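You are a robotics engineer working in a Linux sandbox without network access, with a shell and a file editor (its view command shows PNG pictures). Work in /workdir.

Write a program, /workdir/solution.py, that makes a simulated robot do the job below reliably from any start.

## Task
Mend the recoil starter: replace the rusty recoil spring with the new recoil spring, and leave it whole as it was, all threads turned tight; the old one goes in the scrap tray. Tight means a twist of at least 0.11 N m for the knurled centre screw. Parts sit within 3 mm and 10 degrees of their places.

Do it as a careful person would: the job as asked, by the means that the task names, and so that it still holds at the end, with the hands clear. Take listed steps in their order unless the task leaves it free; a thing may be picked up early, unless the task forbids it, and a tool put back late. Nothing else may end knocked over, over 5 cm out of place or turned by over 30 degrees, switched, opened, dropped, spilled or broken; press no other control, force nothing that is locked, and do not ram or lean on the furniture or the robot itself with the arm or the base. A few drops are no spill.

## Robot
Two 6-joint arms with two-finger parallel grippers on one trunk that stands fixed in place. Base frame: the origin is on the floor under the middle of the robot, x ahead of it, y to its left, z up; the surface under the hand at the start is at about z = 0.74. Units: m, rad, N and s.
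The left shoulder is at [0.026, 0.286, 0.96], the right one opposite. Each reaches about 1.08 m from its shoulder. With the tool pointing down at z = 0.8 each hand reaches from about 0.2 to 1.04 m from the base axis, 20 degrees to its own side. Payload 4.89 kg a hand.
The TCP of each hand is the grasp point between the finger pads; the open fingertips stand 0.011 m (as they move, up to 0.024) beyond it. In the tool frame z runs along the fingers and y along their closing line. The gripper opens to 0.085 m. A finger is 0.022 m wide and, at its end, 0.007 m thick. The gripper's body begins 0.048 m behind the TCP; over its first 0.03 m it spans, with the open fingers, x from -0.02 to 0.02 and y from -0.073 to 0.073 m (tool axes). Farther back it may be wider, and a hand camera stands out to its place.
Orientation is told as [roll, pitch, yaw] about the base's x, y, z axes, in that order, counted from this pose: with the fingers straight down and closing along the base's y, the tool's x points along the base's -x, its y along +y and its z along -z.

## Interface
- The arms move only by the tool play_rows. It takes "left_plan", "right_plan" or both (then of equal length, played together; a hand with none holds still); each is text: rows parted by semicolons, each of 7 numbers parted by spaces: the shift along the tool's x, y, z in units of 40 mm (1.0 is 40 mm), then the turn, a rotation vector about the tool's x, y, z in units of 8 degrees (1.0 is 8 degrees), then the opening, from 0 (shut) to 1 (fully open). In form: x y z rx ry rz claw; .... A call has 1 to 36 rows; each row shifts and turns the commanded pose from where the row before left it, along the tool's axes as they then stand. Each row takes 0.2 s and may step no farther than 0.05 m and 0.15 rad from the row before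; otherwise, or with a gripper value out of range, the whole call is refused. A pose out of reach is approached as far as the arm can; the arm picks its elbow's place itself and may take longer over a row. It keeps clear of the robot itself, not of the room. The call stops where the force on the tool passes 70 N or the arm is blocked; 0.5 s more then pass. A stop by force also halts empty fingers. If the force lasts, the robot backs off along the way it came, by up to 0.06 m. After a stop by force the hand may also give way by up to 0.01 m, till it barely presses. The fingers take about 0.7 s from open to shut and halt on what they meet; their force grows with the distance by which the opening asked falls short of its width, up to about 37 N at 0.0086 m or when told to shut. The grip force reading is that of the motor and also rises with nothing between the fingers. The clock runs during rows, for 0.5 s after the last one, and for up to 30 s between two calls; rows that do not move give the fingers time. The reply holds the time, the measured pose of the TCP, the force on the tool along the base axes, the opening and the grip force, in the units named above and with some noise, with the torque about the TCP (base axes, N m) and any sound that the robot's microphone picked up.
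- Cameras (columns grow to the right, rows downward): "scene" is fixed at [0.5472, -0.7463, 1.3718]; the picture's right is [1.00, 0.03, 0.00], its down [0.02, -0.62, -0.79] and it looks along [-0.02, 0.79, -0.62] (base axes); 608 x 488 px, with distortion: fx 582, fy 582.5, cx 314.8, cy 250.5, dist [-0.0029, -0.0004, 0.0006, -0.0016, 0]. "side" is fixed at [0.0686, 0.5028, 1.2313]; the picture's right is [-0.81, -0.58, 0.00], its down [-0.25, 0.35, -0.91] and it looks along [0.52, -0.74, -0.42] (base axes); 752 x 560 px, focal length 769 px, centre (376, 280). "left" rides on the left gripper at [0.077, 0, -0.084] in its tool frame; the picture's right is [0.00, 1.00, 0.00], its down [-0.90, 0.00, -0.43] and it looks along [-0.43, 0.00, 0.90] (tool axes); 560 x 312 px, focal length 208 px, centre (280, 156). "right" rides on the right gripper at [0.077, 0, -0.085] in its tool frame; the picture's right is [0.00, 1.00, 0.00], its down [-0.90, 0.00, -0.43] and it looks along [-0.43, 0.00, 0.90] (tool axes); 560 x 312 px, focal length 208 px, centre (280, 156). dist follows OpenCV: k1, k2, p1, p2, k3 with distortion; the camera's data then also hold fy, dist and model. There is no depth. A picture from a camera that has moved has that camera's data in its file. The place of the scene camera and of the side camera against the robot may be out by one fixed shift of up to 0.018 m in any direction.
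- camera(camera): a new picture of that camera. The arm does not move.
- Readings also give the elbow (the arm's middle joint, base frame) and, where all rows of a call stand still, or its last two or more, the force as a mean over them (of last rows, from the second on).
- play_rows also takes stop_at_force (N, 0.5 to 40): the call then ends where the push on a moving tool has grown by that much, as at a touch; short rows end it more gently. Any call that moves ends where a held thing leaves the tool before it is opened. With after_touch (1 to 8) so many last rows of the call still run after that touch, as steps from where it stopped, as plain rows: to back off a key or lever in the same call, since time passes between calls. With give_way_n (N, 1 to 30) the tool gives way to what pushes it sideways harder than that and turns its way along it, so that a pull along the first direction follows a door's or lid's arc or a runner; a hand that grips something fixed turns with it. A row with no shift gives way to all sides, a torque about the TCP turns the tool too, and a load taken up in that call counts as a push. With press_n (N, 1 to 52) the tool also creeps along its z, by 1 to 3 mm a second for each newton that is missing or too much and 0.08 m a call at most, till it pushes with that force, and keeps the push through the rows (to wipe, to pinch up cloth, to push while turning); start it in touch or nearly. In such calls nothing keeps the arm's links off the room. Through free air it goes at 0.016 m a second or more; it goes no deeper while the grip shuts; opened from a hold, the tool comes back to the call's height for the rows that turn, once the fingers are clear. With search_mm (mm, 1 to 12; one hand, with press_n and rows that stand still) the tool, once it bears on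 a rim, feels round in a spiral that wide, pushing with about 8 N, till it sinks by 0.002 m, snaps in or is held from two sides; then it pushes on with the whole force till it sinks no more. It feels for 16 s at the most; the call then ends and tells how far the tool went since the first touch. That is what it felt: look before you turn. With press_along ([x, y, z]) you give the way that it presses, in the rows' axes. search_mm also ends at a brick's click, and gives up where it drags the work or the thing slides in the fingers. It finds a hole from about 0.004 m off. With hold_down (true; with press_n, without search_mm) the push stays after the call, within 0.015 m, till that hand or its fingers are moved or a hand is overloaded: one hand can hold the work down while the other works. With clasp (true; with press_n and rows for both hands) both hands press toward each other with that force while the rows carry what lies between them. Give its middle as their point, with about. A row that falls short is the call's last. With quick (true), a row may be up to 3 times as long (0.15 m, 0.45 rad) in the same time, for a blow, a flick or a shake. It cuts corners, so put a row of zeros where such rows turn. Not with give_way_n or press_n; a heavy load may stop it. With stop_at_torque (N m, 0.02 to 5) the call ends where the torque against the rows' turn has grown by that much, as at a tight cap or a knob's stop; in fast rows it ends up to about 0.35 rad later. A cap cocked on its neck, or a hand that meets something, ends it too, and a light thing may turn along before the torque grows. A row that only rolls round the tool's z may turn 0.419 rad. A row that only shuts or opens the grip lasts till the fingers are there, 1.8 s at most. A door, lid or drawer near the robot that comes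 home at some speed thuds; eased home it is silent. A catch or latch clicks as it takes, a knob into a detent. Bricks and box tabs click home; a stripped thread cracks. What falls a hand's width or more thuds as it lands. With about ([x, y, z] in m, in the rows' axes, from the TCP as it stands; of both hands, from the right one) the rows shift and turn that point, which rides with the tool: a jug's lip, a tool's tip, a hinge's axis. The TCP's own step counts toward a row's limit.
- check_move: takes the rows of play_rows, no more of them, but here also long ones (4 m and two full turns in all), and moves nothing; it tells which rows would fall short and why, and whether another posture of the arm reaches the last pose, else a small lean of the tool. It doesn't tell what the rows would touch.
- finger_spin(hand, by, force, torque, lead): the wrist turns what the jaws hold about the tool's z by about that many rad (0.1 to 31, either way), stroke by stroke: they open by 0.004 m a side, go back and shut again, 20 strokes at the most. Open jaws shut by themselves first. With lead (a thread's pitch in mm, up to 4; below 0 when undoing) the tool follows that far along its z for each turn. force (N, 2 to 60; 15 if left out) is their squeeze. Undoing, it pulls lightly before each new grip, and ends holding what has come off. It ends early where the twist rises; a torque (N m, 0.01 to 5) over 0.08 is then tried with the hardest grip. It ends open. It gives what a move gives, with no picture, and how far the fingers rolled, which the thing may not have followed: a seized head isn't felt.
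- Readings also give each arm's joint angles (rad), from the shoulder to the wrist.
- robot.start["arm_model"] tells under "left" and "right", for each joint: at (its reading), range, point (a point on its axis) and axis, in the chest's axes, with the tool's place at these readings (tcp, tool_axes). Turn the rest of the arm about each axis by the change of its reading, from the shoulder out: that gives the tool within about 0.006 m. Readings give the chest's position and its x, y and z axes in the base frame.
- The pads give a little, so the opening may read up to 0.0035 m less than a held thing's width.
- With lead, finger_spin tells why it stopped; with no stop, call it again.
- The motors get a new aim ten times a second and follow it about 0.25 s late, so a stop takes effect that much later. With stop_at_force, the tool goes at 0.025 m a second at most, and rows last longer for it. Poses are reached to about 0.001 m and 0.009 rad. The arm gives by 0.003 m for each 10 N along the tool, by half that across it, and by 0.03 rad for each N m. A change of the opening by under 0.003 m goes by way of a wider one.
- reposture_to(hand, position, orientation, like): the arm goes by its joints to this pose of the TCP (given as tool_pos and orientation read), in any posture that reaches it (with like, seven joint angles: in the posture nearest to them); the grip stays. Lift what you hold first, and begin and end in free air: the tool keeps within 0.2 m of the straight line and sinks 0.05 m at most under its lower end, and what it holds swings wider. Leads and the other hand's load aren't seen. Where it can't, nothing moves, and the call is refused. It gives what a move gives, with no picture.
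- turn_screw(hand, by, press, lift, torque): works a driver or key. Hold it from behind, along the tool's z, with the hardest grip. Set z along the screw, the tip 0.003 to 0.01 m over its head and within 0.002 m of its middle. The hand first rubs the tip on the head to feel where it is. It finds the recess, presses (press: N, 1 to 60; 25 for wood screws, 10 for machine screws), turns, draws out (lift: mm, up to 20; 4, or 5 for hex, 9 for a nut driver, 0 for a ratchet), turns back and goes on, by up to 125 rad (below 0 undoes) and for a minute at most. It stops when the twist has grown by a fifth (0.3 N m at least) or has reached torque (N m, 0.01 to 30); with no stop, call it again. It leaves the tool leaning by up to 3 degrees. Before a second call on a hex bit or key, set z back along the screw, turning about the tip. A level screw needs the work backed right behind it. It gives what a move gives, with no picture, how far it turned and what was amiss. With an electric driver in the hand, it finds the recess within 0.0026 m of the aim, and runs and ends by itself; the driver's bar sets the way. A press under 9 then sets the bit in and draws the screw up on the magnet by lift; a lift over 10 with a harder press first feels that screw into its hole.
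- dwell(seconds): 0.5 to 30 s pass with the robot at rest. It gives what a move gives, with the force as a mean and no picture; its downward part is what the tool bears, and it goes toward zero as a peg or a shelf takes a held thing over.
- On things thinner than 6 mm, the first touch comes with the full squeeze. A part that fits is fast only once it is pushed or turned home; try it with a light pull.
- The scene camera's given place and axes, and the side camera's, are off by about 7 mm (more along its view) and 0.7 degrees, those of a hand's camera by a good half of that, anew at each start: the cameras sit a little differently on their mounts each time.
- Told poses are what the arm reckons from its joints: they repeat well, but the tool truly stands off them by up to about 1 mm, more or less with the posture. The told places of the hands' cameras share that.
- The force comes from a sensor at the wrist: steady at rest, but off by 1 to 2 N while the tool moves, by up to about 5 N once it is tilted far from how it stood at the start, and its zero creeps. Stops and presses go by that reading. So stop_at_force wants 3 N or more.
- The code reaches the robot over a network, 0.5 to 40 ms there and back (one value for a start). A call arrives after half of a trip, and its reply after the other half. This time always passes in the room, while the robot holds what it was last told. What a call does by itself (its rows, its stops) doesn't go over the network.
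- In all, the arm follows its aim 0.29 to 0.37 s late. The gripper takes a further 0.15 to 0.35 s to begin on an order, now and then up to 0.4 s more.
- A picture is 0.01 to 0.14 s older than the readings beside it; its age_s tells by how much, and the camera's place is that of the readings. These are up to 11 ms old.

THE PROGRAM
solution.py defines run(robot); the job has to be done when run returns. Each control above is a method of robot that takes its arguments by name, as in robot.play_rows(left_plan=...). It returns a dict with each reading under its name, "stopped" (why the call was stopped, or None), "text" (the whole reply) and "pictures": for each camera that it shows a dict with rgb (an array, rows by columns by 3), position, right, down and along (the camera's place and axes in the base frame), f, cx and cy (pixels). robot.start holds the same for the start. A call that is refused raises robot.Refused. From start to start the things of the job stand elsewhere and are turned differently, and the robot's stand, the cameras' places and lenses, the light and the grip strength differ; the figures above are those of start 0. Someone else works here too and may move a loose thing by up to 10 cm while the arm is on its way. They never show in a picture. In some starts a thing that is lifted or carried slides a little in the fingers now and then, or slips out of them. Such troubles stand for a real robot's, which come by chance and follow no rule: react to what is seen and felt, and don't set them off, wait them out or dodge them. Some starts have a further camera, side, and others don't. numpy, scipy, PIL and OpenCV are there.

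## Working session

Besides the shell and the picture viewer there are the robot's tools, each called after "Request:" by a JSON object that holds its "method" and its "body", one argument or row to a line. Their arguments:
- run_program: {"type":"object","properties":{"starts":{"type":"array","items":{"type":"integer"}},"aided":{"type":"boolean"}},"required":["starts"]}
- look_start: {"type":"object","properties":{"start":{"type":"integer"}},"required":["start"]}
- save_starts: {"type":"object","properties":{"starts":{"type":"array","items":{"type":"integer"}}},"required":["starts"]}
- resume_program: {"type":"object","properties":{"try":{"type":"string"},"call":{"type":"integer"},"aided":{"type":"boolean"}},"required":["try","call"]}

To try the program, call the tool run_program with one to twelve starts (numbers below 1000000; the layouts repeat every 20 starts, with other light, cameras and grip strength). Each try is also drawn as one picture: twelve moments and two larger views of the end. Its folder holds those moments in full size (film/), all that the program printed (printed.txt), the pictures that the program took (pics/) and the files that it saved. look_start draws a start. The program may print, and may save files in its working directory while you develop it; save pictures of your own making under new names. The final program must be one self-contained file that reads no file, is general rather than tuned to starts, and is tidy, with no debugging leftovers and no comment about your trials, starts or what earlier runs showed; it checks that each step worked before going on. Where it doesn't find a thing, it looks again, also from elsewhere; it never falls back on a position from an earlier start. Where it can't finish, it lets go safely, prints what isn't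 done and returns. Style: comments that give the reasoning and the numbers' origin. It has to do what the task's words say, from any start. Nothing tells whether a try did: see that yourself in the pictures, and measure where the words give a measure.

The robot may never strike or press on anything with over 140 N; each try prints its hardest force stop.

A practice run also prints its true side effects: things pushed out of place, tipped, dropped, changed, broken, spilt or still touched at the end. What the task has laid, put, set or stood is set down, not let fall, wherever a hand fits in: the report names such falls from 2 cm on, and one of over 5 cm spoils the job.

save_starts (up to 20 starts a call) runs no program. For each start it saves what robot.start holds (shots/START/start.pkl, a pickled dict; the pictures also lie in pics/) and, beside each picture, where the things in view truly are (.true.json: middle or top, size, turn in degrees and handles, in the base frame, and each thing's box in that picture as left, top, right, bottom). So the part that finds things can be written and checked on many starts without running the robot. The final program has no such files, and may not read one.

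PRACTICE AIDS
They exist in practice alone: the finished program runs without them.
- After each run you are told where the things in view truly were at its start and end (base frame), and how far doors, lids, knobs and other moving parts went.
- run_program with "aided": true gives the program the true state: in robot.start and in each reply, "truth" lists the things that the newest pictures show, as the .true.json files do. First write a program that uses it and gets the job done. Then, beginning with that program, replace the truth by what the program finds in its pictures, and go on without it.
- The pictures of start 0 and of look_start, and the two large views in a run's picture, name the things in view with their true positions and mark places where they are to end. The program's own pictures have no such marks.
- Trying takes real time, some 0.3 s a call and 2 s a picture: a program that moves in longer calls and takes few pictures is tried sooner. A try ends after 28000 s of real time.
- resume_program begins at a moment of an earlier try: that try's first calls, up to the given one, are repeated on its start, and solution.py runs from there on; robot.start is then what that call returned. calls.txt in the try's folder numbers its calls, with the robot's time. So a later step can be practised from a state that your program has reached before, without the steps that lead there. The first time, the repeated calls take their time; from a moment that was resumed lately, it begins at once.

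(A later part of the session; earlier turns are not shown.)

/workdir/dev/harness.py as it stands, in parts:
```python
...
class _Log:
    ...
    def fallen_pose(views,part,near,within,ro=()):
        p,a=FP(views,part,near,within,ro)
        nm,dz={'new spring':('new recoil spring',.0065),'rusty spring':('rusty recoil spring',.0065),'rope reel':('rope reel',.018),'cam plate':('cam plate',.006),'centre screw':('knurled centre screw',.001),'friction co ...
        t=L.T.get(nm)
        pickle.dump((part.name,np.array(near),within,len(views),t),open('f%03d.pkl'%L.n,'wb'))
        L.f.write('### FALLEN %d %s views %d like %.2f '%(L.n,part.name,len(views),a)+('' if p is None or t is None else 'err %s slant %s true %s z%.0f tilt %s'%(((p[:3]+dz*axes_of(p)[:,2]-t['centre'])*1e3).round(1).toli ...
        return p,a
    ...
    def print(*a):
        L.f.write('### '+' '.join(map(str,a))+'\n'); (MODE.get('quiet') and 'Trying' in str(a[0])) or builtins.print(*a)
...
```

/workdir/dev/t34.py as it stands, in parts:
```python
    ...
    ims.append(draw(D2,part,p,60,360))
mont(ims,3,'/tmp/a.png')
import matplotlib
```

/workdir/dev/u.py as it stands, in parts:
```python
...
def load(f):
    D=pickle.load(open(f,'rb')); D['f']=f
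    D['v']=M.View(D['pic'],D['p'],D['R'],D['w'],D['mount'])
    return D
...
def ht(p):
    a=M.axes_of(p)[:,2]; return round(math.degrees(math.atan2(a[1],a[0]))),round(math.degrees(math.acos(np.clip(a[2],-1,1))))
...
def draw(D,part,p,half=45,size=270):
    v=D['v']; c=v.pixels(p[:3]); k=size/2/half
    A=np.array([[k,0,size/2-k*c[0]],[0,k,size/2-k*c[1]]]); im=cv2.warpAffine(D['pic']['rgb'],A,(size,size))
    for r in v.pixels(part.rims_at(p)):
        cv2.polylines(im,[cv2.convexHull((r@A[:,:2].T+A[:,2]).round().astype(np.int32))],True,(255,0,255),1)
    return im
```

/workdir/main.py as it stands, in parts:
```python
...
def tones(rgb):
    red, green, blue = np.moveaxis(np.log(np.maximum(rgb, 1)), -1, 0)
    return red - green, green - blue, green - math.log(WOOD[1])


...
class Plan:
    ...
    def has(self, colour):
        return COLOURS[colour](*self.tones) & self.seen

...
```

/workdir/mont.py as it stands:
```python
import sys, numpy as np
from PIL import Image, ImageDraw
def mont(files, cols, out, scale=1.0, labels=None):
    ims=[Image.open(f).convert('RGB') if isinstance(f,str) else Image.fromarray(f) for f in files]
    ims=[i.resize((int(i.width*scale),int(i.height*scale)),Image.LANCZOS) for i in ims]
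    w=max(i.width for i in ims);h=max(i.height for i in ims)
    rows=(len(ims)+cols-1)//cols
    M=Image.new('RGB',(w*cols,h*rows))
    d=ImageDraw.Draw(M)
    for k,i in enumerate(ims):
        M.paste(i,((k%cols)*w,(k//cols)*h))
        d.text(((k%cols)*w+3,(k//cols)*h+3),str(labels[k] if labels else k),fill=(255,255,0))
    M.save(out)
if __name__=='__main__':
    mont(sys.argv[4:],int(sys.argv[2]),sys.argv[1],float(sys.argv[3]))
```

Request:
{"method": "run_program", "body": {
  "starts": [300,301,302,303,304,305],
  "aided": true
}}

```text
start 300: the program ran to its end; ended at 623 s after 228 calls; force stops 0; side effects: none; picture: runs/064_start300/film.png
truly, at the start (base frame, m): new recoil spring middle [0.454, 0.042, 0.747], turned -13.0 degrees; rope reel middle [0.61, 0.02, 0.785], turned -90.0 degrees; yellow starter pawl middle [0.61, 0.002, 0.8], turned -90.0 degrees; yellow starter pawl middle [0.61, 0.038, 0.8], turned 90.0 degrees; friction coil middle [0.61, 0.02, 0.801], turned -90.0 degrees; cam plate middle [0.61, 0.02, 0.815], turned -90.0 degrees; knurled centre screw middle [0.61, 0.02, 0.823], turned -90.0 degrees; scrap tray top [0.57, -0.285, 0.744], turned 90.0 degrees; scrap tray middle [0.57, -0.285, 0.754], turned -90.0 degrees; bronze pivot bush middle [0.64, -0.62, 0.757], turned -90.0 degrees; starter leaflet middle [0.849, -0.085, 0.873], turned -77.0 degrees
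truly, at the end (base frame, m): new recoil spring middle [0.609, 0.02, 0.761], turned -15.0 degrees; rope reel middle [0.435, -0.084, 0.758], turned -90.0 degrees; yellow starter pawl middle [0.436, -0.103, 0.773], turned -90.0 degrees; yellow starter pawl middle [0.435, -0.066, 0.773], turned 90.0 degrees; friction coil middle [0.435, -0.084, 0.774], turned -90.0 degrees; cam plate middle [0.57, 0.205, 0.746], turned -90.0 degrees; knurled centre screw middle [0.601, -0.145, 0.763], turned -10.0 degrees; rusty recoil spring middle [0.57, -0.288, 0.75], turned -90.0 degrees; scrap tray top [0.57, -0.285, 0.744], turned 90.0 degrees; starter leaflet middle [0.849, -0.085, 0.873], turned -77.0 degrees; scrap tray middle [0.57, -0.285, 0.754], turned -90.0 degrees; bronze pivot bush middle [0.64, -0.62, 0.757], turned -90.0 degrees
The starter is mended, and the rusty spring is in the scrap tray.

start 301: the program ran to its end; ended at 591 s after 210 calls; force stops 0; side effects: none; picture: runs/064_start301/film.png
truly, at the start (base frame, m): new recoil spring middle [0.64, -0.095, 0.747], turned -176.0 degrees; rope reel middle [0.71, 0.12, 0.785], turned -90.0 degrees; yellow starter pawl middle [0.71, 0.102, 0.8], turned -90.0 degrees; yellow starter pawl middle [0.71, 0.138, 0.8], turned 90.0 degrees; friction coil middle [0.71, 0.12, 0.801], turned -90.0 degrees; cam plate middle [0.71, 0.12, 0.815], turned -90.0 degrees; knurled centre screw middle [0.71, 0.12, 0.823], turned -90.0 degrees; scrap tray top [0.506, -0.076, 0.744], turned -88.0 degrees; scrap tray middle [0.506, -0.076, 0.754], turned 92.0 degrees
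truly, at the end (base frame, m): new recoil spring middle [0.71, 0.12, 0.761], turned 3.0 degrees; rope reel middle [0.535, 0.224, 0.758], turned -90.0 degrees; yellow starter pawl middle [0.535, 0.206, 0.773], turned -90.0 degrees; yellow starter pawl middle [0.534, 0.243, 0.773], turned 90.0 degrees; friction coil middle [0.535, 0.224, 0.774], turned -89.0 degrees; cam plate middle [0.646, 0.305, 0.746], turned -90.0 degrees; knurled centre screw middle [0.7, -0.046, 0.763], turned 80.0 degrees; rusty recoil spring middle [0.505, -0.075, 0.75], turned -90.0 degrees; scrap tray top [0.506, -0.076, 0.744], turned -88.0 degrees; starter leaflet middle [0.935, 0.215, 0.873], turned -77.0 degrees; scrap tray middle [0.506, -0.076, 0.754], turned 92.0 degrees
The starter is mended, and the rusty spring is in the scrap tray.

start 302: the program ran to its end; ended at 558 s after 213 calls; force stops 0; side effects: none; picture: runs/064_start302/film.png
truly, at the start (base frame, m): new recoil spring middle [0.431, -0.125, 0.747], turned 6.0 degrees; rope reel middle [0.51, 0.02, 0.785], turned -90.0 degrees; yellow starter pawl middle [0.51, 0.002, 0.8], turned -90.0 degrees; yellow starter pawl middle [0.51, 0.039, 0.8], turned 90.0 degrees; cam plate middle [0.51, 0.02, 0.815], turned -90.0 degrees; knurled centre screw middle [0.51, 0.02, 0.823], turned -90.0 degrees; scrap tray top [0.47, -0.285, 0.744], turned 90.0 degrees; scrap tray middle [0.47, -0.285, 0.754], turned -90.0 degrees; starter leaflet middle [0.754, -0.097, 0.873], turned -106.0 degrees; starter grips carton middle [0.95, 0.35, 0.78], turned -83.0 degrees
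truly, at the end (base frame, m): new recoil spring middle [0.477, -0.002, 0.779], turned -74.0 degrees; rope reel middle [0.35, 0.16, 0.758], turned -90.0 degrees; yellow starter pawl middle [0.35, 0.178, 0.773], turned 90.0 degrees; cam plate middle [0.47, 0.206, 0.746], turned -90.0 degrees; knurled centre screw middle [0.5, -0.145, 0.763], turned 80.0 degrees; rusty recoil spring middle [0.47, -0.287, 0.75], turned -90.0 degrees; scrap tray top [0.47, -0.285, 0.744], turned 90.0 degrees; starter leaflet middle [0.754, -0.097, 0.873], turned -106.0 degrees; scrap tray middle [0.47, -0.285, 0.754], turned -90.0 degrees; bronze pivot bush middle [0.54, -0.62, 0.757], turned -90.0 degrees; bronze pivot bush middle [0.54, -0.67, 0.757], turned -90.0 degrees; rubber damper middle [0.598, -0.62, 0.756], turned -90.0 degrees; rubber damper middle [0.598, -0.67, 0.756], turned -90.0 degrees
Stopped: the rows must be a list of 1 to 36 entries. Not done: fit the new spring.

start 303: the program ran to its end; ended at 478 s after 153 calls; force stops 0; side effects: none; picture: runs/064_start303/film.png
truly, at the start (base frame, m): new recoil spring middle [0.389, -0.006, 0.747], turned 168.0 degrees; rope reel middle [0.56, 0.17, 0.785], turned -90.0 degrees; yellow starter pawl middle [0.56, 0.152, 0.8], turned -90.0 degrees; yellow starter pawl middle [0.56, 0.188, 0.8], turned 90.0 degrees; cam plate middle [0.56, 0.17, 0.815], turned -90.0 degrees; knurled centre screw middle [0.56, 0.17, 0.823], turned -90.0 degrees; scrap tray top [0.52, -0.135, 0.744], turned 90.0 degrees; scrap tray middle [0.52, -0.135, 0.754], turned -90.0 degrees; starter leaflet middle [0.866, 0.128, 0.873], turned -87.0 degrees; bronze pivot bush middle [0.59, -0.47, 0.757], turned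 -90.0 degrees
truly, at the end (base frame, m): new recoil spring middle [0.56, 0.17, 0.761], turned 165.0 degrees; rope reel middle [0.384, 0.17, 0.758], turned -90.0 degrees; yellow starter pawl middle [0.385, 0.152, 0.773], turned -90.0 degrees; yellow starter pawl middle [0.384, 0.189, 0.773], turned 90.0 degrees; friction coil middle [0.384, 0.17, 0.774], turned -90.0 degrees; cam plate middle [0.47, 0.356, 0.746], turned -90.0 degrees; knurled centre screw middle [0.549, 0.005, 0.763], turned 8.0 degrees; rusty recoil spring middle [0.518, -0.135, 0.75], turned -90.0 degrees; scrap tray top [0.52, -0.135, 0.744], turned 90.0 degrees; starter leaflet middle [0.866, 0.128, 0.873], turned -87.0 degrees; scrap tray middle [0.52, -0.135, 0.754], turned -90.0 degrees; bronze pivot bush middle [0.59, -0.52, 0.757], turned -90.0 degrees; bronze pivot bush middle [0.59, -0.47, 0.757], turned -90.0 degrees; rubber damper middle [0.648, -0.52, 0.756], turned -90.0 degrees; rubber damper middle [0.648, -0.47, 0.756], turned -90.0 degrees
The starter is mended, and the rusty spring is in the scrap tray.

start 304: the program ran to its end; ended at 828 s after 337 calls; force stops 0; side effects: none; picture: runs/064_start304/film.png
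truly, at the start (base frame, m): new recoil spring middle [0.375, 0.118, 0.747], turned 137.0 degrees; rope reel middle [0.51, 0.12, 0.785], turned -90.0 degrees; yellow starter pawl middle [0.51, 0.102, 0.8], turned -90.0 degrees; yellow starter pawl middle [0.51, 0.138, 0.8], turned 90.0 degrees; cam plate middle [0.51, 0.12, 0.815], turned -90.0 degrees; knurled centre screw middle [0.51, 0.12, 0.823], turned -90.0 degrees; scrap tray top [0.47, -0.185, 0.744], turned 90.0 degrees; scrap tray middle [0.47, -0.185, 0.754], turned -90.0 degrees; starter leaflet middle [0.784, 0.071, 0.873], turned -99.0 degrees; starter grips carton middle [0.95, 0.45, 0.78], turned -83.0 degrees
truly, at the end (base frame, m): new recoil spring middle [0.478, 0.124, 0.77], turned 43.0 degrees; rope reel middle [0.345, -0.015, 0.758], turned -90.0 degrees; yellow starter pawl middle [0.345, -0.033, 0.773], turned -90.0 degrees; yellow starter pawl middle [0.345, 0.004, 0.773], turned 90.0 degrees; friction coil middle [0.345, -0.015, 0.774], turned -90.0 degrees; cam plate middle [0.436, 0.305, 0.746], turned -89.0 degrees; knurled centre screw middle [0.5, -0.046, 0.763], turned 168.0 degrees; rusty recoil spring middle [0.471, -0.185, 0.75], turned -94.0 degrees; scrap tray top [0.47, -0.185, 0.744], turned 90.0 degrees; starter leaflet middle [0.784, 0.071, 0.873], turned -99.0 degrees; scrap tray middle [0.47, -0.185, 0.754], turned -90.0 degrees; bronze pivot bush middle [0.54, -0.57, 0.757], turned -90.0 degrees; bronze pivot bush middle [0.54, -0.52, 0.757], turned -90.0 degrees; rubber damper middle [0.598, -0.57, 0.756], turned -90.0 degrees; rubber damper middle [0.598, -0.52, 0.756], turned -90.0 degrees; needle bearing middle [0.656, -0.67, 0.773], turned -90.0 degrees
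Stopped: the new spring cannot be set upright. Not done: fit the new spring.

start 305: the program ran to its end; ended at 484 s after 169 calls; force stops 0; side effects: none; picture: runs/064_start305/film.png
truly, at the start (base frame, m): new recoil spring middle [0.314, -0.028, 0.747], turned -146.0 degrees; rope reel middle [0.51, 0.02, 0.785], turned -90.0 degrees; yellow starter pawl middle [0.51, 0.002, 0.8], turned -90.0 degrees; yellow starter pawl middle [0.51, 0.039, 0.8], turned 90.0 degrees; friction coil middle [0.51, 0.02, 0.801], turned -90.0 degrees; cam plate middle [0.51, 0.02, 0.815], turned -90.0 degrees; knurled centre screw middle [0.51, 0.02, 0.823], turned -90.0 degrees; scrap tray top [0.47, -0.285, 0.744], turned 90.0 degrees; scrap tray middle [0.47, -0.285, 0.754], turned -90.0 degrees; starter leaflet middle [0.797, -0.001, 0.873], turned -78.0 degrees; blue retaining cap middle [0.656, -0.62, 0.754], turned -90.0 degrees; rubber damper middle [0.598, -0.62, 0.756], turned -90.0 degrees; bronze pivot bush middle [0.54, -0.62, 0.757], turned -90.0 degrees; blue retaining cap middle [0.656, -0.67, 0.754], turned -90.0 degrees; rubber damper middle [0.598, -0.67, 0.756], turned -90.0 degrees; bronze pivot bush middle [0.54, -0.67, 0.757], turned -90.0 degrees
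truly, at the end (base frame, m): new recoil spring middle [0.51, 0.02, 0.761], turned -148.0 degrees; rope reel middle [0.345, 0.156, 0.758], turned -90.0 degrees; yellow starter pawl middle [0.345, 0.137, 0.773], turned -90.0 degrees; yellow starter pawl middle [0.345, 0.174, 0.773], turned 90.0 degrees; friction coil middle [0.345, 0.156, 0.774], turned -90.0 degrees; cam plate middle [0.471, 0.205, 0.746], turned -90.0 degrees; knurled centre screw middle [0.5, -0.144, 0.763], turned 82.0 degrees; rusty recoil spring middle [0.469, -0.286, 0.75], turned -89.0 degrees; scrap tray top [0.47, -0.285, 0.744], turned 90.0 degrees; starter leaflet middle [0.797, -0.001, 0.873], turned -78.0 degrees; scrap tray middle [0.47, -0.285, 0.754], turned -90.0 degrees; bronze pivot bush middle [0.54, -0.62, 0.757], turned -90.0 degrees; bronze pivot bush middle [0.54, -0.67, 0.757], turned -90.0 degrees; rubber damper middle [0.598, -0.62, 0.756], turned -90.0 degrees; rubber damper middle [0.598, -0.67, 0.756], turned -90.0 degrees
The starter is mended, and the rusty spring is in the scrap tray.
```

```bash
cd /workdir; for s in 300 301 302 303 304 305; do echo == $s; grep '###' runs/064_start$s/log.txt | cut -c1-200; done; tail -22 runs/064_start302/log.txt | cut -c1-260
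```

```text
== 300
### DROP call 132 z859 new spring onto_post carry 0/8: [-173.0, 36.0] z746 tilt 180 yaw 104.0
### Trying again: the held thing left the tool.
### Trying again: the new spring does not stand where it was.
### Trying again: the new spring does not stand where it was.
### FALLEN 154 new spring views 3 like 0.93 err [0.1, -0.1, 6.3] slant [-9.0, 167.0] true [-173.0, 36.0] z746 tilt 180
### FALLEN 160 new spring views 3 like 0.93 err [0.7, 0.5, 2.8] slant [-159.0, 175.0] true [-173.0, 36.0] z746 tilt 180
### FALLEN 187 new spring views 3 like 0.94 err [0.5, 0.5, 3.0] slant [164.0, 174.0] true [-170.0, 285.0] z746 tilt 180
### FALLEN 208 new spring views 3 like 0.85 err [0.8, -0.1, 1.2] slant [-110.0, 4.0] true [-171.0, 299.0] z747 tilt 0
### The starter is mended, and the rusty spring is in the scrap tray.
== 301
### DROP call 137 z859 new spring onto_post carry 0/12: [-39.0, -124.0] z753 tilt 15 yaw -177.0
### Trying again: the held thing left the tool.
### Trying again: the new spring is no longer as it was.
### Trying again: the new spring is no longer as it was.
### FALLEN 169 new spring views 3 like 0.80 err [-0.1, 0.7, 0.5] slant [91.0, 16.0] true [-39.0, -124.0] z753 tilt 15
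### The starter is mended, and the rusty spring is in the scrap tray.
== 302
### DROP call 137 z860 new spring onto_post carry 0/9: [-6.0, -42.0] z779 tilt 127 yaw -8.0
### Trying again: the held thing left the tool.
### Trying again: the new spring does not stand where it was.
### Trying again: the new spring does not stand where it was.
### FALLEN 159 new spring views 3 like 0.62 err [-0.9, -6.2, -12.2] slant [-101.0, 110.0] true [-6.0, -42.0] z779 tilt 127
### Trying again: the fingers stopped short of the new spring.
### FALLEN 179 new spring views 3 like 0.66 err [-0.4, -3.4, -10.6] slant [-100.0, 115.0] true [-6.0, -42.0] z779 tilt 127
### Trying again: the fingers stopped short of the new spring.
### FALLEN 194 new spring views 3 like 0.65 err [-0.7, -3.7, -10.3] slant [-99.0, 114.0] true [-6.0, -42.0] z779 tilt 127
### Trying again: the new spring does not lift freely.
### FALLEN 211 new spring views 3 like 0.68 err [-0.8, -0.2, 3.1] slant [-166.0, 92.0] true [-33.0, -22.0] z779 tilt 90
### Stopped: the rows must be a list of 1 to 36 entries. Not done: fit the new spring.
== 303
### DROP call 130 z857 new spring onto_post carry 0/13: [-114.0, -140.0] z747 tilt 0 yaw 165.0
### Trying again: the held thing left the tool.
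### The starter is mended, and the rusty spring is in the scrap tray.
== 304
### Trying again: the cam plate is not in the fingers.
### DROP call 145 z858 new spring onto_post carry 0/7: [-33.0, -2.0] z771 tilt 155 yaw 48.0
### Trying again: the held thing left the tool.
### Trying again: the new spring does not stand where it was.
### Trying again: the new spring does not stand where it was.
### FALLEN 167 new spring views 3 like 0.80 err [-2.4, 0.3, 4.5] slant [10.0, 135.0] true [-33.0, -2.0] z771 tilt 155
### Trying again: the fingers stopped short of the new spring.
### FALLEN 194 new spring views 3 like 0.79 err [-1.9, 0.3, 3.6] slant [12.0, 137.0] true [-33.0, -2.0] z771 tilt 155
### Trying again: something is in the way.
### FALLEN 206 new spring views 3 like 0.79 err [-2.1, 0.4, 4.4] slant [7.0, 135.0] true [-33.0, -2.0] z771 tilt 155
### Trying again: the fingers stopped short of the new spring.
### FALLEN 221 new spring views 3 like 0.79 err [-2.2, 0.1, 3.9] slant [9.0, 136.0] true [-33.0, -2.0] z771 tilt 155
### Trying again: the fingers stopped short of the new spring.
### FALLEN 236 new spring views 3 like 0.80 err [-2.1, 0.2, 3.7] slant [9.0, 137.0] true [-33.0, -2.0] z771 tilt 155
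### Trying again: the fingers stopped short of the new spring.
### FALLEN 249 new spring views 3 like 0.79 err [-2.0, 0.2, 3.7] slant [11.0, 138.0] true [-33.0, -2.0] z771 tilt 155
### Trying again: something is in the way.
### FALLEN 261 new spring views 3 like 0.80 err [-2.1, 0.7, 4.7] slant [6.0, 136.0] true [-33.0, -2.0] z771 tilt 155
### Trying again: the fingers stopped short of the new spring.
### FALLEN 274 new spring views 3 like 0.79 err [-1.8, 0.4, 4.5] slant [9.0, 137.0] true [-33.0, -2.0] z771 tilt 155
### Trying again: the fingers stopped short of the new spring.
### FALLEN 287 new spring views 3 like 0.80 err [-2.1, 0.1, 3.7] slant [10.0, 137.0] true [-33.0, -2.0] z771 tilt 155
### Trying again: the fingers stopped short of the new spring.
### FALLEN 301 new spring views 3 like 0.79 err [-1.8, 0.5, 3.0] slant [11.0, 138.0] true [-33.0, -2.0] z771 tilt 155
### Trying again: something is in the way.
### FALLEN 313 new spring views 3 like 0.79 err [-2.2, 0.1, 3.8] slant [8.0, 135.0] true [-33.0, -2.0] z771 tilt 155
### Trying again: the new spring does not lift freely.
### FALLEN 330 new spring views 3 like 0.81 err [-2.6, 0.6, 4.7] slant [-3.0, 136.0] true [-32.0, 3.0] z770 tilt 155
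### Trying again: the fingers stopped short of the new spring.
### Stopped: the new spring cannot be set upright. Not done: fit the new spring.
== 305
### DROP call 139 z858 new spring onto_post carry 0/11: [-189.0, -70.0] z747 tilt 0 yaw -148.0
### Trying again: the held thing left the tool.
### The starter is mended, and the rusty spring is in the scrap tray.
### FALLEN 194 new spring views 3 like 0.65 err [-0.7, -3.7, -10.3] slant [-99.0, 114.0] true [-6.0, -42.0] z779 tilt 127
196  522.4 set_upright>turn_over>take_fallen>grip p[504.9, -18.9, 880.3] o[0.0, 0.0, 1.57] w62.0 F[-0.8, -0.2, -0.1]
197  527.0 set_upright>turn_over>take_fallen>travel>move p[503.7, -25.5, 880.4] o[-0.0, 0.0, -0.94] w62.0 F[0.1, 0.3, -0.6]
198  531.2 set_upright>turn_over>take_fallen>reach_for>settle>move p[503.6, -25.7, 805.3] o[-0.0, 0.0, -0.94] w62.0 F[-0.4, -0.2, 0.8]
199  533.2 set_upright>turn_over>take_fallen>reach_for>move p[503.7, -25.9, 784.6] o[-0.0, 0.0, -0.94] w62.0 F[0.1, -0.4, -0.5]
200  535.0 set_upright>turn_over>take_fallen>close_on>grip p[492.6, -34.3, 787.4] o[-0.02, -0.0, -0.93] w19.1 F[-32.8, -24.4, 8.7]
201  536.2 set_upright>turn_over>carry>lift>move_to_height>move p[492.1, -34.4, 787.5] o[-0.02, 0.0, -0.9] w17.9 F[-4.6, -4.4, 1.1] HELD new r true[38.2, 13.6, 5.6] est[4.6, 18.4, 15.6] tilt 90/114 !! stopped in row 3 (left hand): the force on the tool changed
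### Trying again: the new spring does not lift freely.
202  537.2 set_upright>withdraw>move_to_height>move p[491.9, -34.6, 787.6] o[-0.02, 0.0, -0.89] w17.5 F[-3.1, -4.5, -0.1] HELD new r true[38.2, 14.2, 5.8] est[4.6, 18.4, 15.6] tilt 90/115 !! stopped in row 2 (left hand): the force on the tool changed by as muc
203  539.2 set_upright>withdraw>let_go>grip p[491.2, -34.4, 787.6] o[-0.01, 0.0, -0.86] w31.6 F[-0.4, -0.9, -0.1] !! left hand out of reach, approached as far as the arm can: row 1 (row 1: the arm can't take that pose from this posture; short by 0.0 m and 0.07
204  544.0 set_upright>withdraw>move_to_height>move p[492.5, -34.0, 880.9] o[-0.01, 0.0, -0.86] w31.6 F[-0.2, 0.0, -0.4]
205  545.6 set_upright>hunt>grip p[492.6, -34.1, 880.9] o[-0.01, 0.0, -0.86] w85.0 F[0.0, 0.2, -0.7]
206  547.9 set_upright>hunt>look_round>travel>move p[502.5, -19.8, 880.8] o[-0.0, 0.0, -1.55] w85.0 F[-0.2, -0.1, -0.9]
207 PIC set_upright>hunt>look_round>look
208  551.3 set_upright>hunt>look_round>travel>move p[503.3, -19.8, 880.6] o[0.0, 0.0, 0.0] w85.0 F[-0.5, 0.4, -0.4]
209 PIC set_upright>hunt>look_round>look
210  554.8 set_upright>hunt>look_round>travel>move p[503.1, -19.7, 880.4] o[-0.0, -0.0, 1.57] w85.0 F[-1.3, -0.7, -0.9]
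211 PIC set_upright>hunt>look_round>look
### FALLEN 211 new spring views 3 like 0.68 err [-0.8, -0.2, 3.1] slant [-166.0, 92.0] true [-33.0, -22.0] z779 tilt 90
### Stopped: the rows must be a list of 1 to 36 entries. Not done: fit the new spring.
212  558.1 finish>move_to_height>move p[503.0, -19.5, 1000.0] o[-0.0, -0.0, 1.57] w85.0 F[0.1, 0.2, -0.2]
post [0.50995463 0.02038738] stand [ 0.50036806 -0.1444034 ] mount [-0.0058  0.0016  0.0002 -0.0005  0.0037 -0.0019] spots {'cam plate': [0.47, 0.205], 'rope reel': [0.35, 0.16]}
```

```bash
cd /workdir/dev; cat > t37.py <<'E'
from u import *
ims=[]
for run,n in (('064_start302',159),('064_start302',211),('064_start304',167)):
    f='/workdir/runs/%s/f%03d.pkl'%(run,n)
    name,near,within,nv,t=pickle.load(open(f,'rb')); d=f[:f.rindex('/')]
    cs=[c for c in sorted(glob.glob(d+'/c*.pkl')) if int(c[-7:-4])<=n][-3:]
    Ds=[load(c) for c in cs]; vs=[D['v'] for D in Ds]; part=M.NEW_SPRING
    p,a=M.fallen_pose(vs,part,np.array(t['centre']),0.05); print(a,ht(p),t)
    ims+=[draw(D,part,p,50,300) for D in Ds]
    for D in Ds:
        v=D['v']; D2=dict(D,pic=dict(rgb=np.uint8(np.dstack([v.has['shiny']*255,v.clear*100,v.has['blue']*255]))))
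        ims.append(draw(D2,part,p,50,300))
mont(ims,6,'/tmp/a.png')
E
python3 t37.py; grep -v DET ../runs/064_start304/log.txt | sed -n '/FALLEN 167/,/FALLEN 221/p' | grep 'take_fallen\|###' | cut -c1-230
```

```text
0.6275528625888573 (-96, 110) {'name': 'new recoil spring', 'centre': [0.504, -0.022, 0.779], 'size': [0.052, 0.052, 0.013], 'yaw': -8.0, 'tilt': 127, 'foot_top_z': [0.754, 0.803]}
0.6746565230287994 (-166, 92) {'name': 'new recoil spring', 'centre': [0.477, -0.002, 0.779], 'size': [0.052, 0.052, 0.013], 'yaw': -74.0, 'tilt': 90, 'foot_top_z': [0.742, 0.816]}
0.7996586409970251 (10, 134) {'name': 'new recoil spring', 'centre': [0.477, 0.119, 0.771], 'size': [0.052, 0.052, 0.013], 'yaw': 48.0, 'tilt': 155, 'foot_top_z': [0.75, 0.792]}
### FALLEN 167 new spring views 3 like 0.80 err [-2.4, 0.3, 4.5] slant [10.0, 135.0] true [-33.0, -2.0] z771 tilt 155
181  486.5 set_upright>turn_over>take_fallen>grip p[300.4, 120.2, 1120.0] o[-0.0, 0.0, 0.0] w65.9 F[0.1, -0.1, -0.4]
182  488.8 set_upright>turn_over>take_fallen>travel>move p[474.2, 119.5, 1119.9] o[0.0, -0.0, 0.18] w65.9 F[-0.6, -0.1, -0.3]
183  491.5 set_upright>turn_over>take_fallen>travel>move p[474.9, 119.3, 880.4] o[-0.0, -0.0, 0.18] w65.9 F[0.0, 0.0, -0.3]
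184  495.4 set_upright>turn_over>take_fallen>reach_for>settle>move p[475.1, 118.6, 810.4] o[-0.0, -0.0, 0.18] w65.9 F[0.0, 0.1, -0.1]
185  496.7 set_upright>turn_over>take_fallen>reach_for>settle>move p[474.7, 119.6, 810.2] o[0.0, 0.0, 0.17] w65.9 F[-0.3, 0.1, -0.1]
186  498.2 set_upright>turn_over>take_fallen>reach_for>move p[475.1, 119.4, 798.9] o[0.0, 0.0, 0.17] w65.9 F[-0.4, -0.4, 0.5] !! stopped in row 5 (left hand): the force on the tool changed by as much as was asked; the commanded po
### Trying again: the fingers stopped short of the new spring.
### FALLEN 194 new spring views 3 like 0.79 err [-1.9, 0.3, 3.6] slant [12.0, 137.0] true [-33.0, -2.0] z771 tilt 155
196  518.4 set_upright>turn_over>take_fallen>grip p[470.4, 118.5, 880.5] o[0.0, 0.0, 1.58] w60.8 F[-0.1, 0.0, -1.0]
197  520.0 set_upright>turn_over>take_fallen>travel>move p[475.1, 118.9, 880.4] o[0.0, 0.0, 1.78] w60.8 F[-0.3, 0.1, -0.5]
198  522.6 set_upright>turn_over>take_fallen>reach_for>settle>move p[475.3, 118.8, 840.0] o[0.0, 0.0, 1.78] w60.8 F[-0.5, 0.2, 0.8] !! stopped in row 11 (left hand): the force on the tool changed by as much as was asked; the comma
### Trying again: something is in the way.
### FALLEN 206 new spring views 3 like 0.79 err [-2.1, 0.4, 4.4] slant [7.0, 135.0] true [-33.0, -2.0] z771 tilt 155
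208  543.0 set_upright>turn_over>take_fallen>grip p[470.4, 118.5, 879.5] o[-0.0, 0.0, 1.57] w65.3 F[-0.1, -0.2, -0.7]
209  545.1 set_upright>turn_over>take_fallen>travel>move p[474.0, 120.1, 879.6] o[-0.0, 0.0, 0.91] w65.3 F[-0.2, 0.0, -0.5]
210  549.0 set_upright>turn_over>take_fallen>reach_for>settle>move p[474.2, 119.7, 809.6] o[-0.0, 0.0, 0.91] w64.6 F[-0.5, 0.1, -0.1]
211  550.3 set_upright>turn_over>take_fallen>reach_for>settle>move p[474.8, 120.0, 809.7] o[0.0, -0.0, 0.91] w65.3 F[0.2, -0.2, -0.7]
212  551.6 set_upright>turn_over>take_fallen>reach_for>settle>move p[475.4, 119.2, 809.7] o[0.0, -0.0, 0.91] w65.3 F[-0.1, 0.0, -0.5]
213  553.1 set_upright>turn_over>take_fallen>reach_for>move p[475.2, 119.6, 798.1] o[0.0, -0.0, 0.91] w65.3 F[-0.8, 0.3, 0.7] !! stopped in row 5 (left hand): the force on the tool changed by as much as was asked; the commanded po
### Trying again: the fingers stopped short of the new spring.
### FALLEN 221 new spring views 3 like 0.79 err [-2.2, 0.1, 3.9] slant [9.0, 136.0] true [-33.0, -2.0] z771 tilt 155
```

View /tmp/a.png

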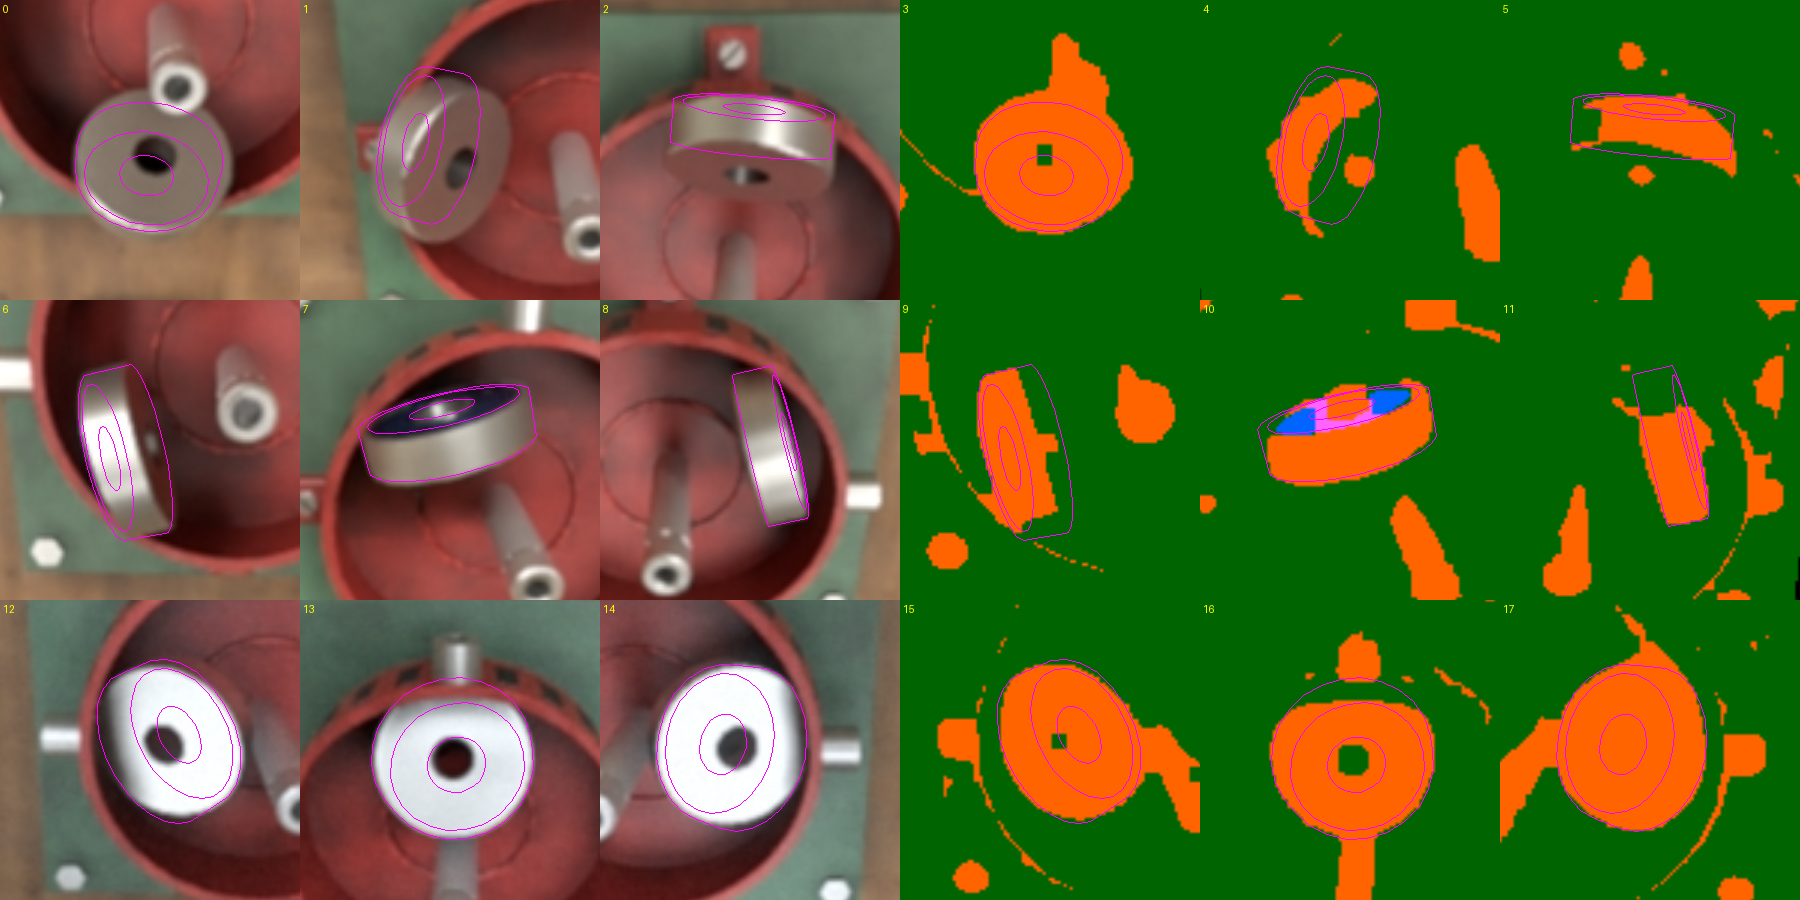

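```bash
cd /workdir; for d in runs/05[5-9]_start4* runs/06[01]_start4*; do n=$(grep -c Trying $d/printed.txt); [ $n -gt 0 ] && echo "$d: $(grep Trying $d/printed.txt | sed 's/Trying again: //; s/stopped in row [0-9]* (left hand): //; s/; the commanded.*//' | head -3 | tr '\n' '|')"; done
```

```text
runs/056_start422: the rope reel is not in the fingers.|the friction coil is not in the fingers.|
runs/056_start426: the held thing left the tool|the cam plate does not stand where it was.|the cam plate does not stand where it was.|
runs/058_start432: the rope reel is not in the fingers.|the new spring is not in the fingers.|
runs/058_start434: the rusty spring is not in the fingers.|the held thing left the tool|the centre screw does not stand where it was.|
runs/058_start435: the cam plate is not in the fingers.|
runs/058_start438: the rope reel is not in the fingers.|
runs/059_start440: the rusty spring is not in the fingers.|the new spring is no longer as it was.|
runs/059_start448: the new spring is not in the fingers.|
runs/060_start458: the held thing left the tool|the centre screw does not stand where it was.|the centre screw does not stand where it was.|
runs/061_start460: the held thing left the tool|the centre screw does not stand where it was.|the centre screw does not stand where it was.|
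runs/061_start461: the new spring is not in the fingers.|
runs/061_start464: the held thing left the tool|the new spring does not stand where it was.|the new spring does not stand where it was.|
runs/061_start467: the cam plate is not in the fingers.|
runs/061_start468: the held thing left the tool|the centre screw does not stand where it was.|the centre screw does not stand where it was.|
runs/061_start469: the cam plate is not in the fingers.|
```

```bash
cd /workdir/dev; cat > t38.py <<'E'
from u import *
ims=[]
for run,n in (('064_start302',159),('064_start302',211),('064_start304',167),('063_start464',24)):
    f='/workdir/runs/%s/f%03d.pkl'%(run,n)
    name,near,within,nv,t=pickle.load(open(f,'rb')); d=f[:f.rindex('/')]
    cs=[c for c in sorted(glob.glob(d+'/c*.pkl')) if int(c[-7:-4])<=n][-3:]
    Ds=[load(c) for c in cs]; vs=[D['v'] for D in Ds]; part=M.NEW_SPRING
    p=np.r_[Ds[0]['post'],0.77,0,0,0]
    class P: rims_at=lambda s,p:np.zeros((0,1,3))
    ims+=[draw(D,P(),p,75,300) for D in Ds]
    for D in Ds:
        r,y,v=M.tones(D['v'].rgb)
        lut=np.array([[0,0,255],[255,255,255],[255,255,0],[0,255,0],[0,255,255],[255,0,255],[255,0,0],[80,0,0]],np.uint8)
        im=lut[np.digitize(r,[-0.13,0.13,0.26,0.35,0.42,0.5,0.6])]
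        im[y>0.2]//=4
        ims.append(draw(dict(D,pic=dict(rgb=im)),P(),p,75,300))
mont(ims,6,'/tmp/a.png')
E
python3 t38.py
```

```text
(no output)
```

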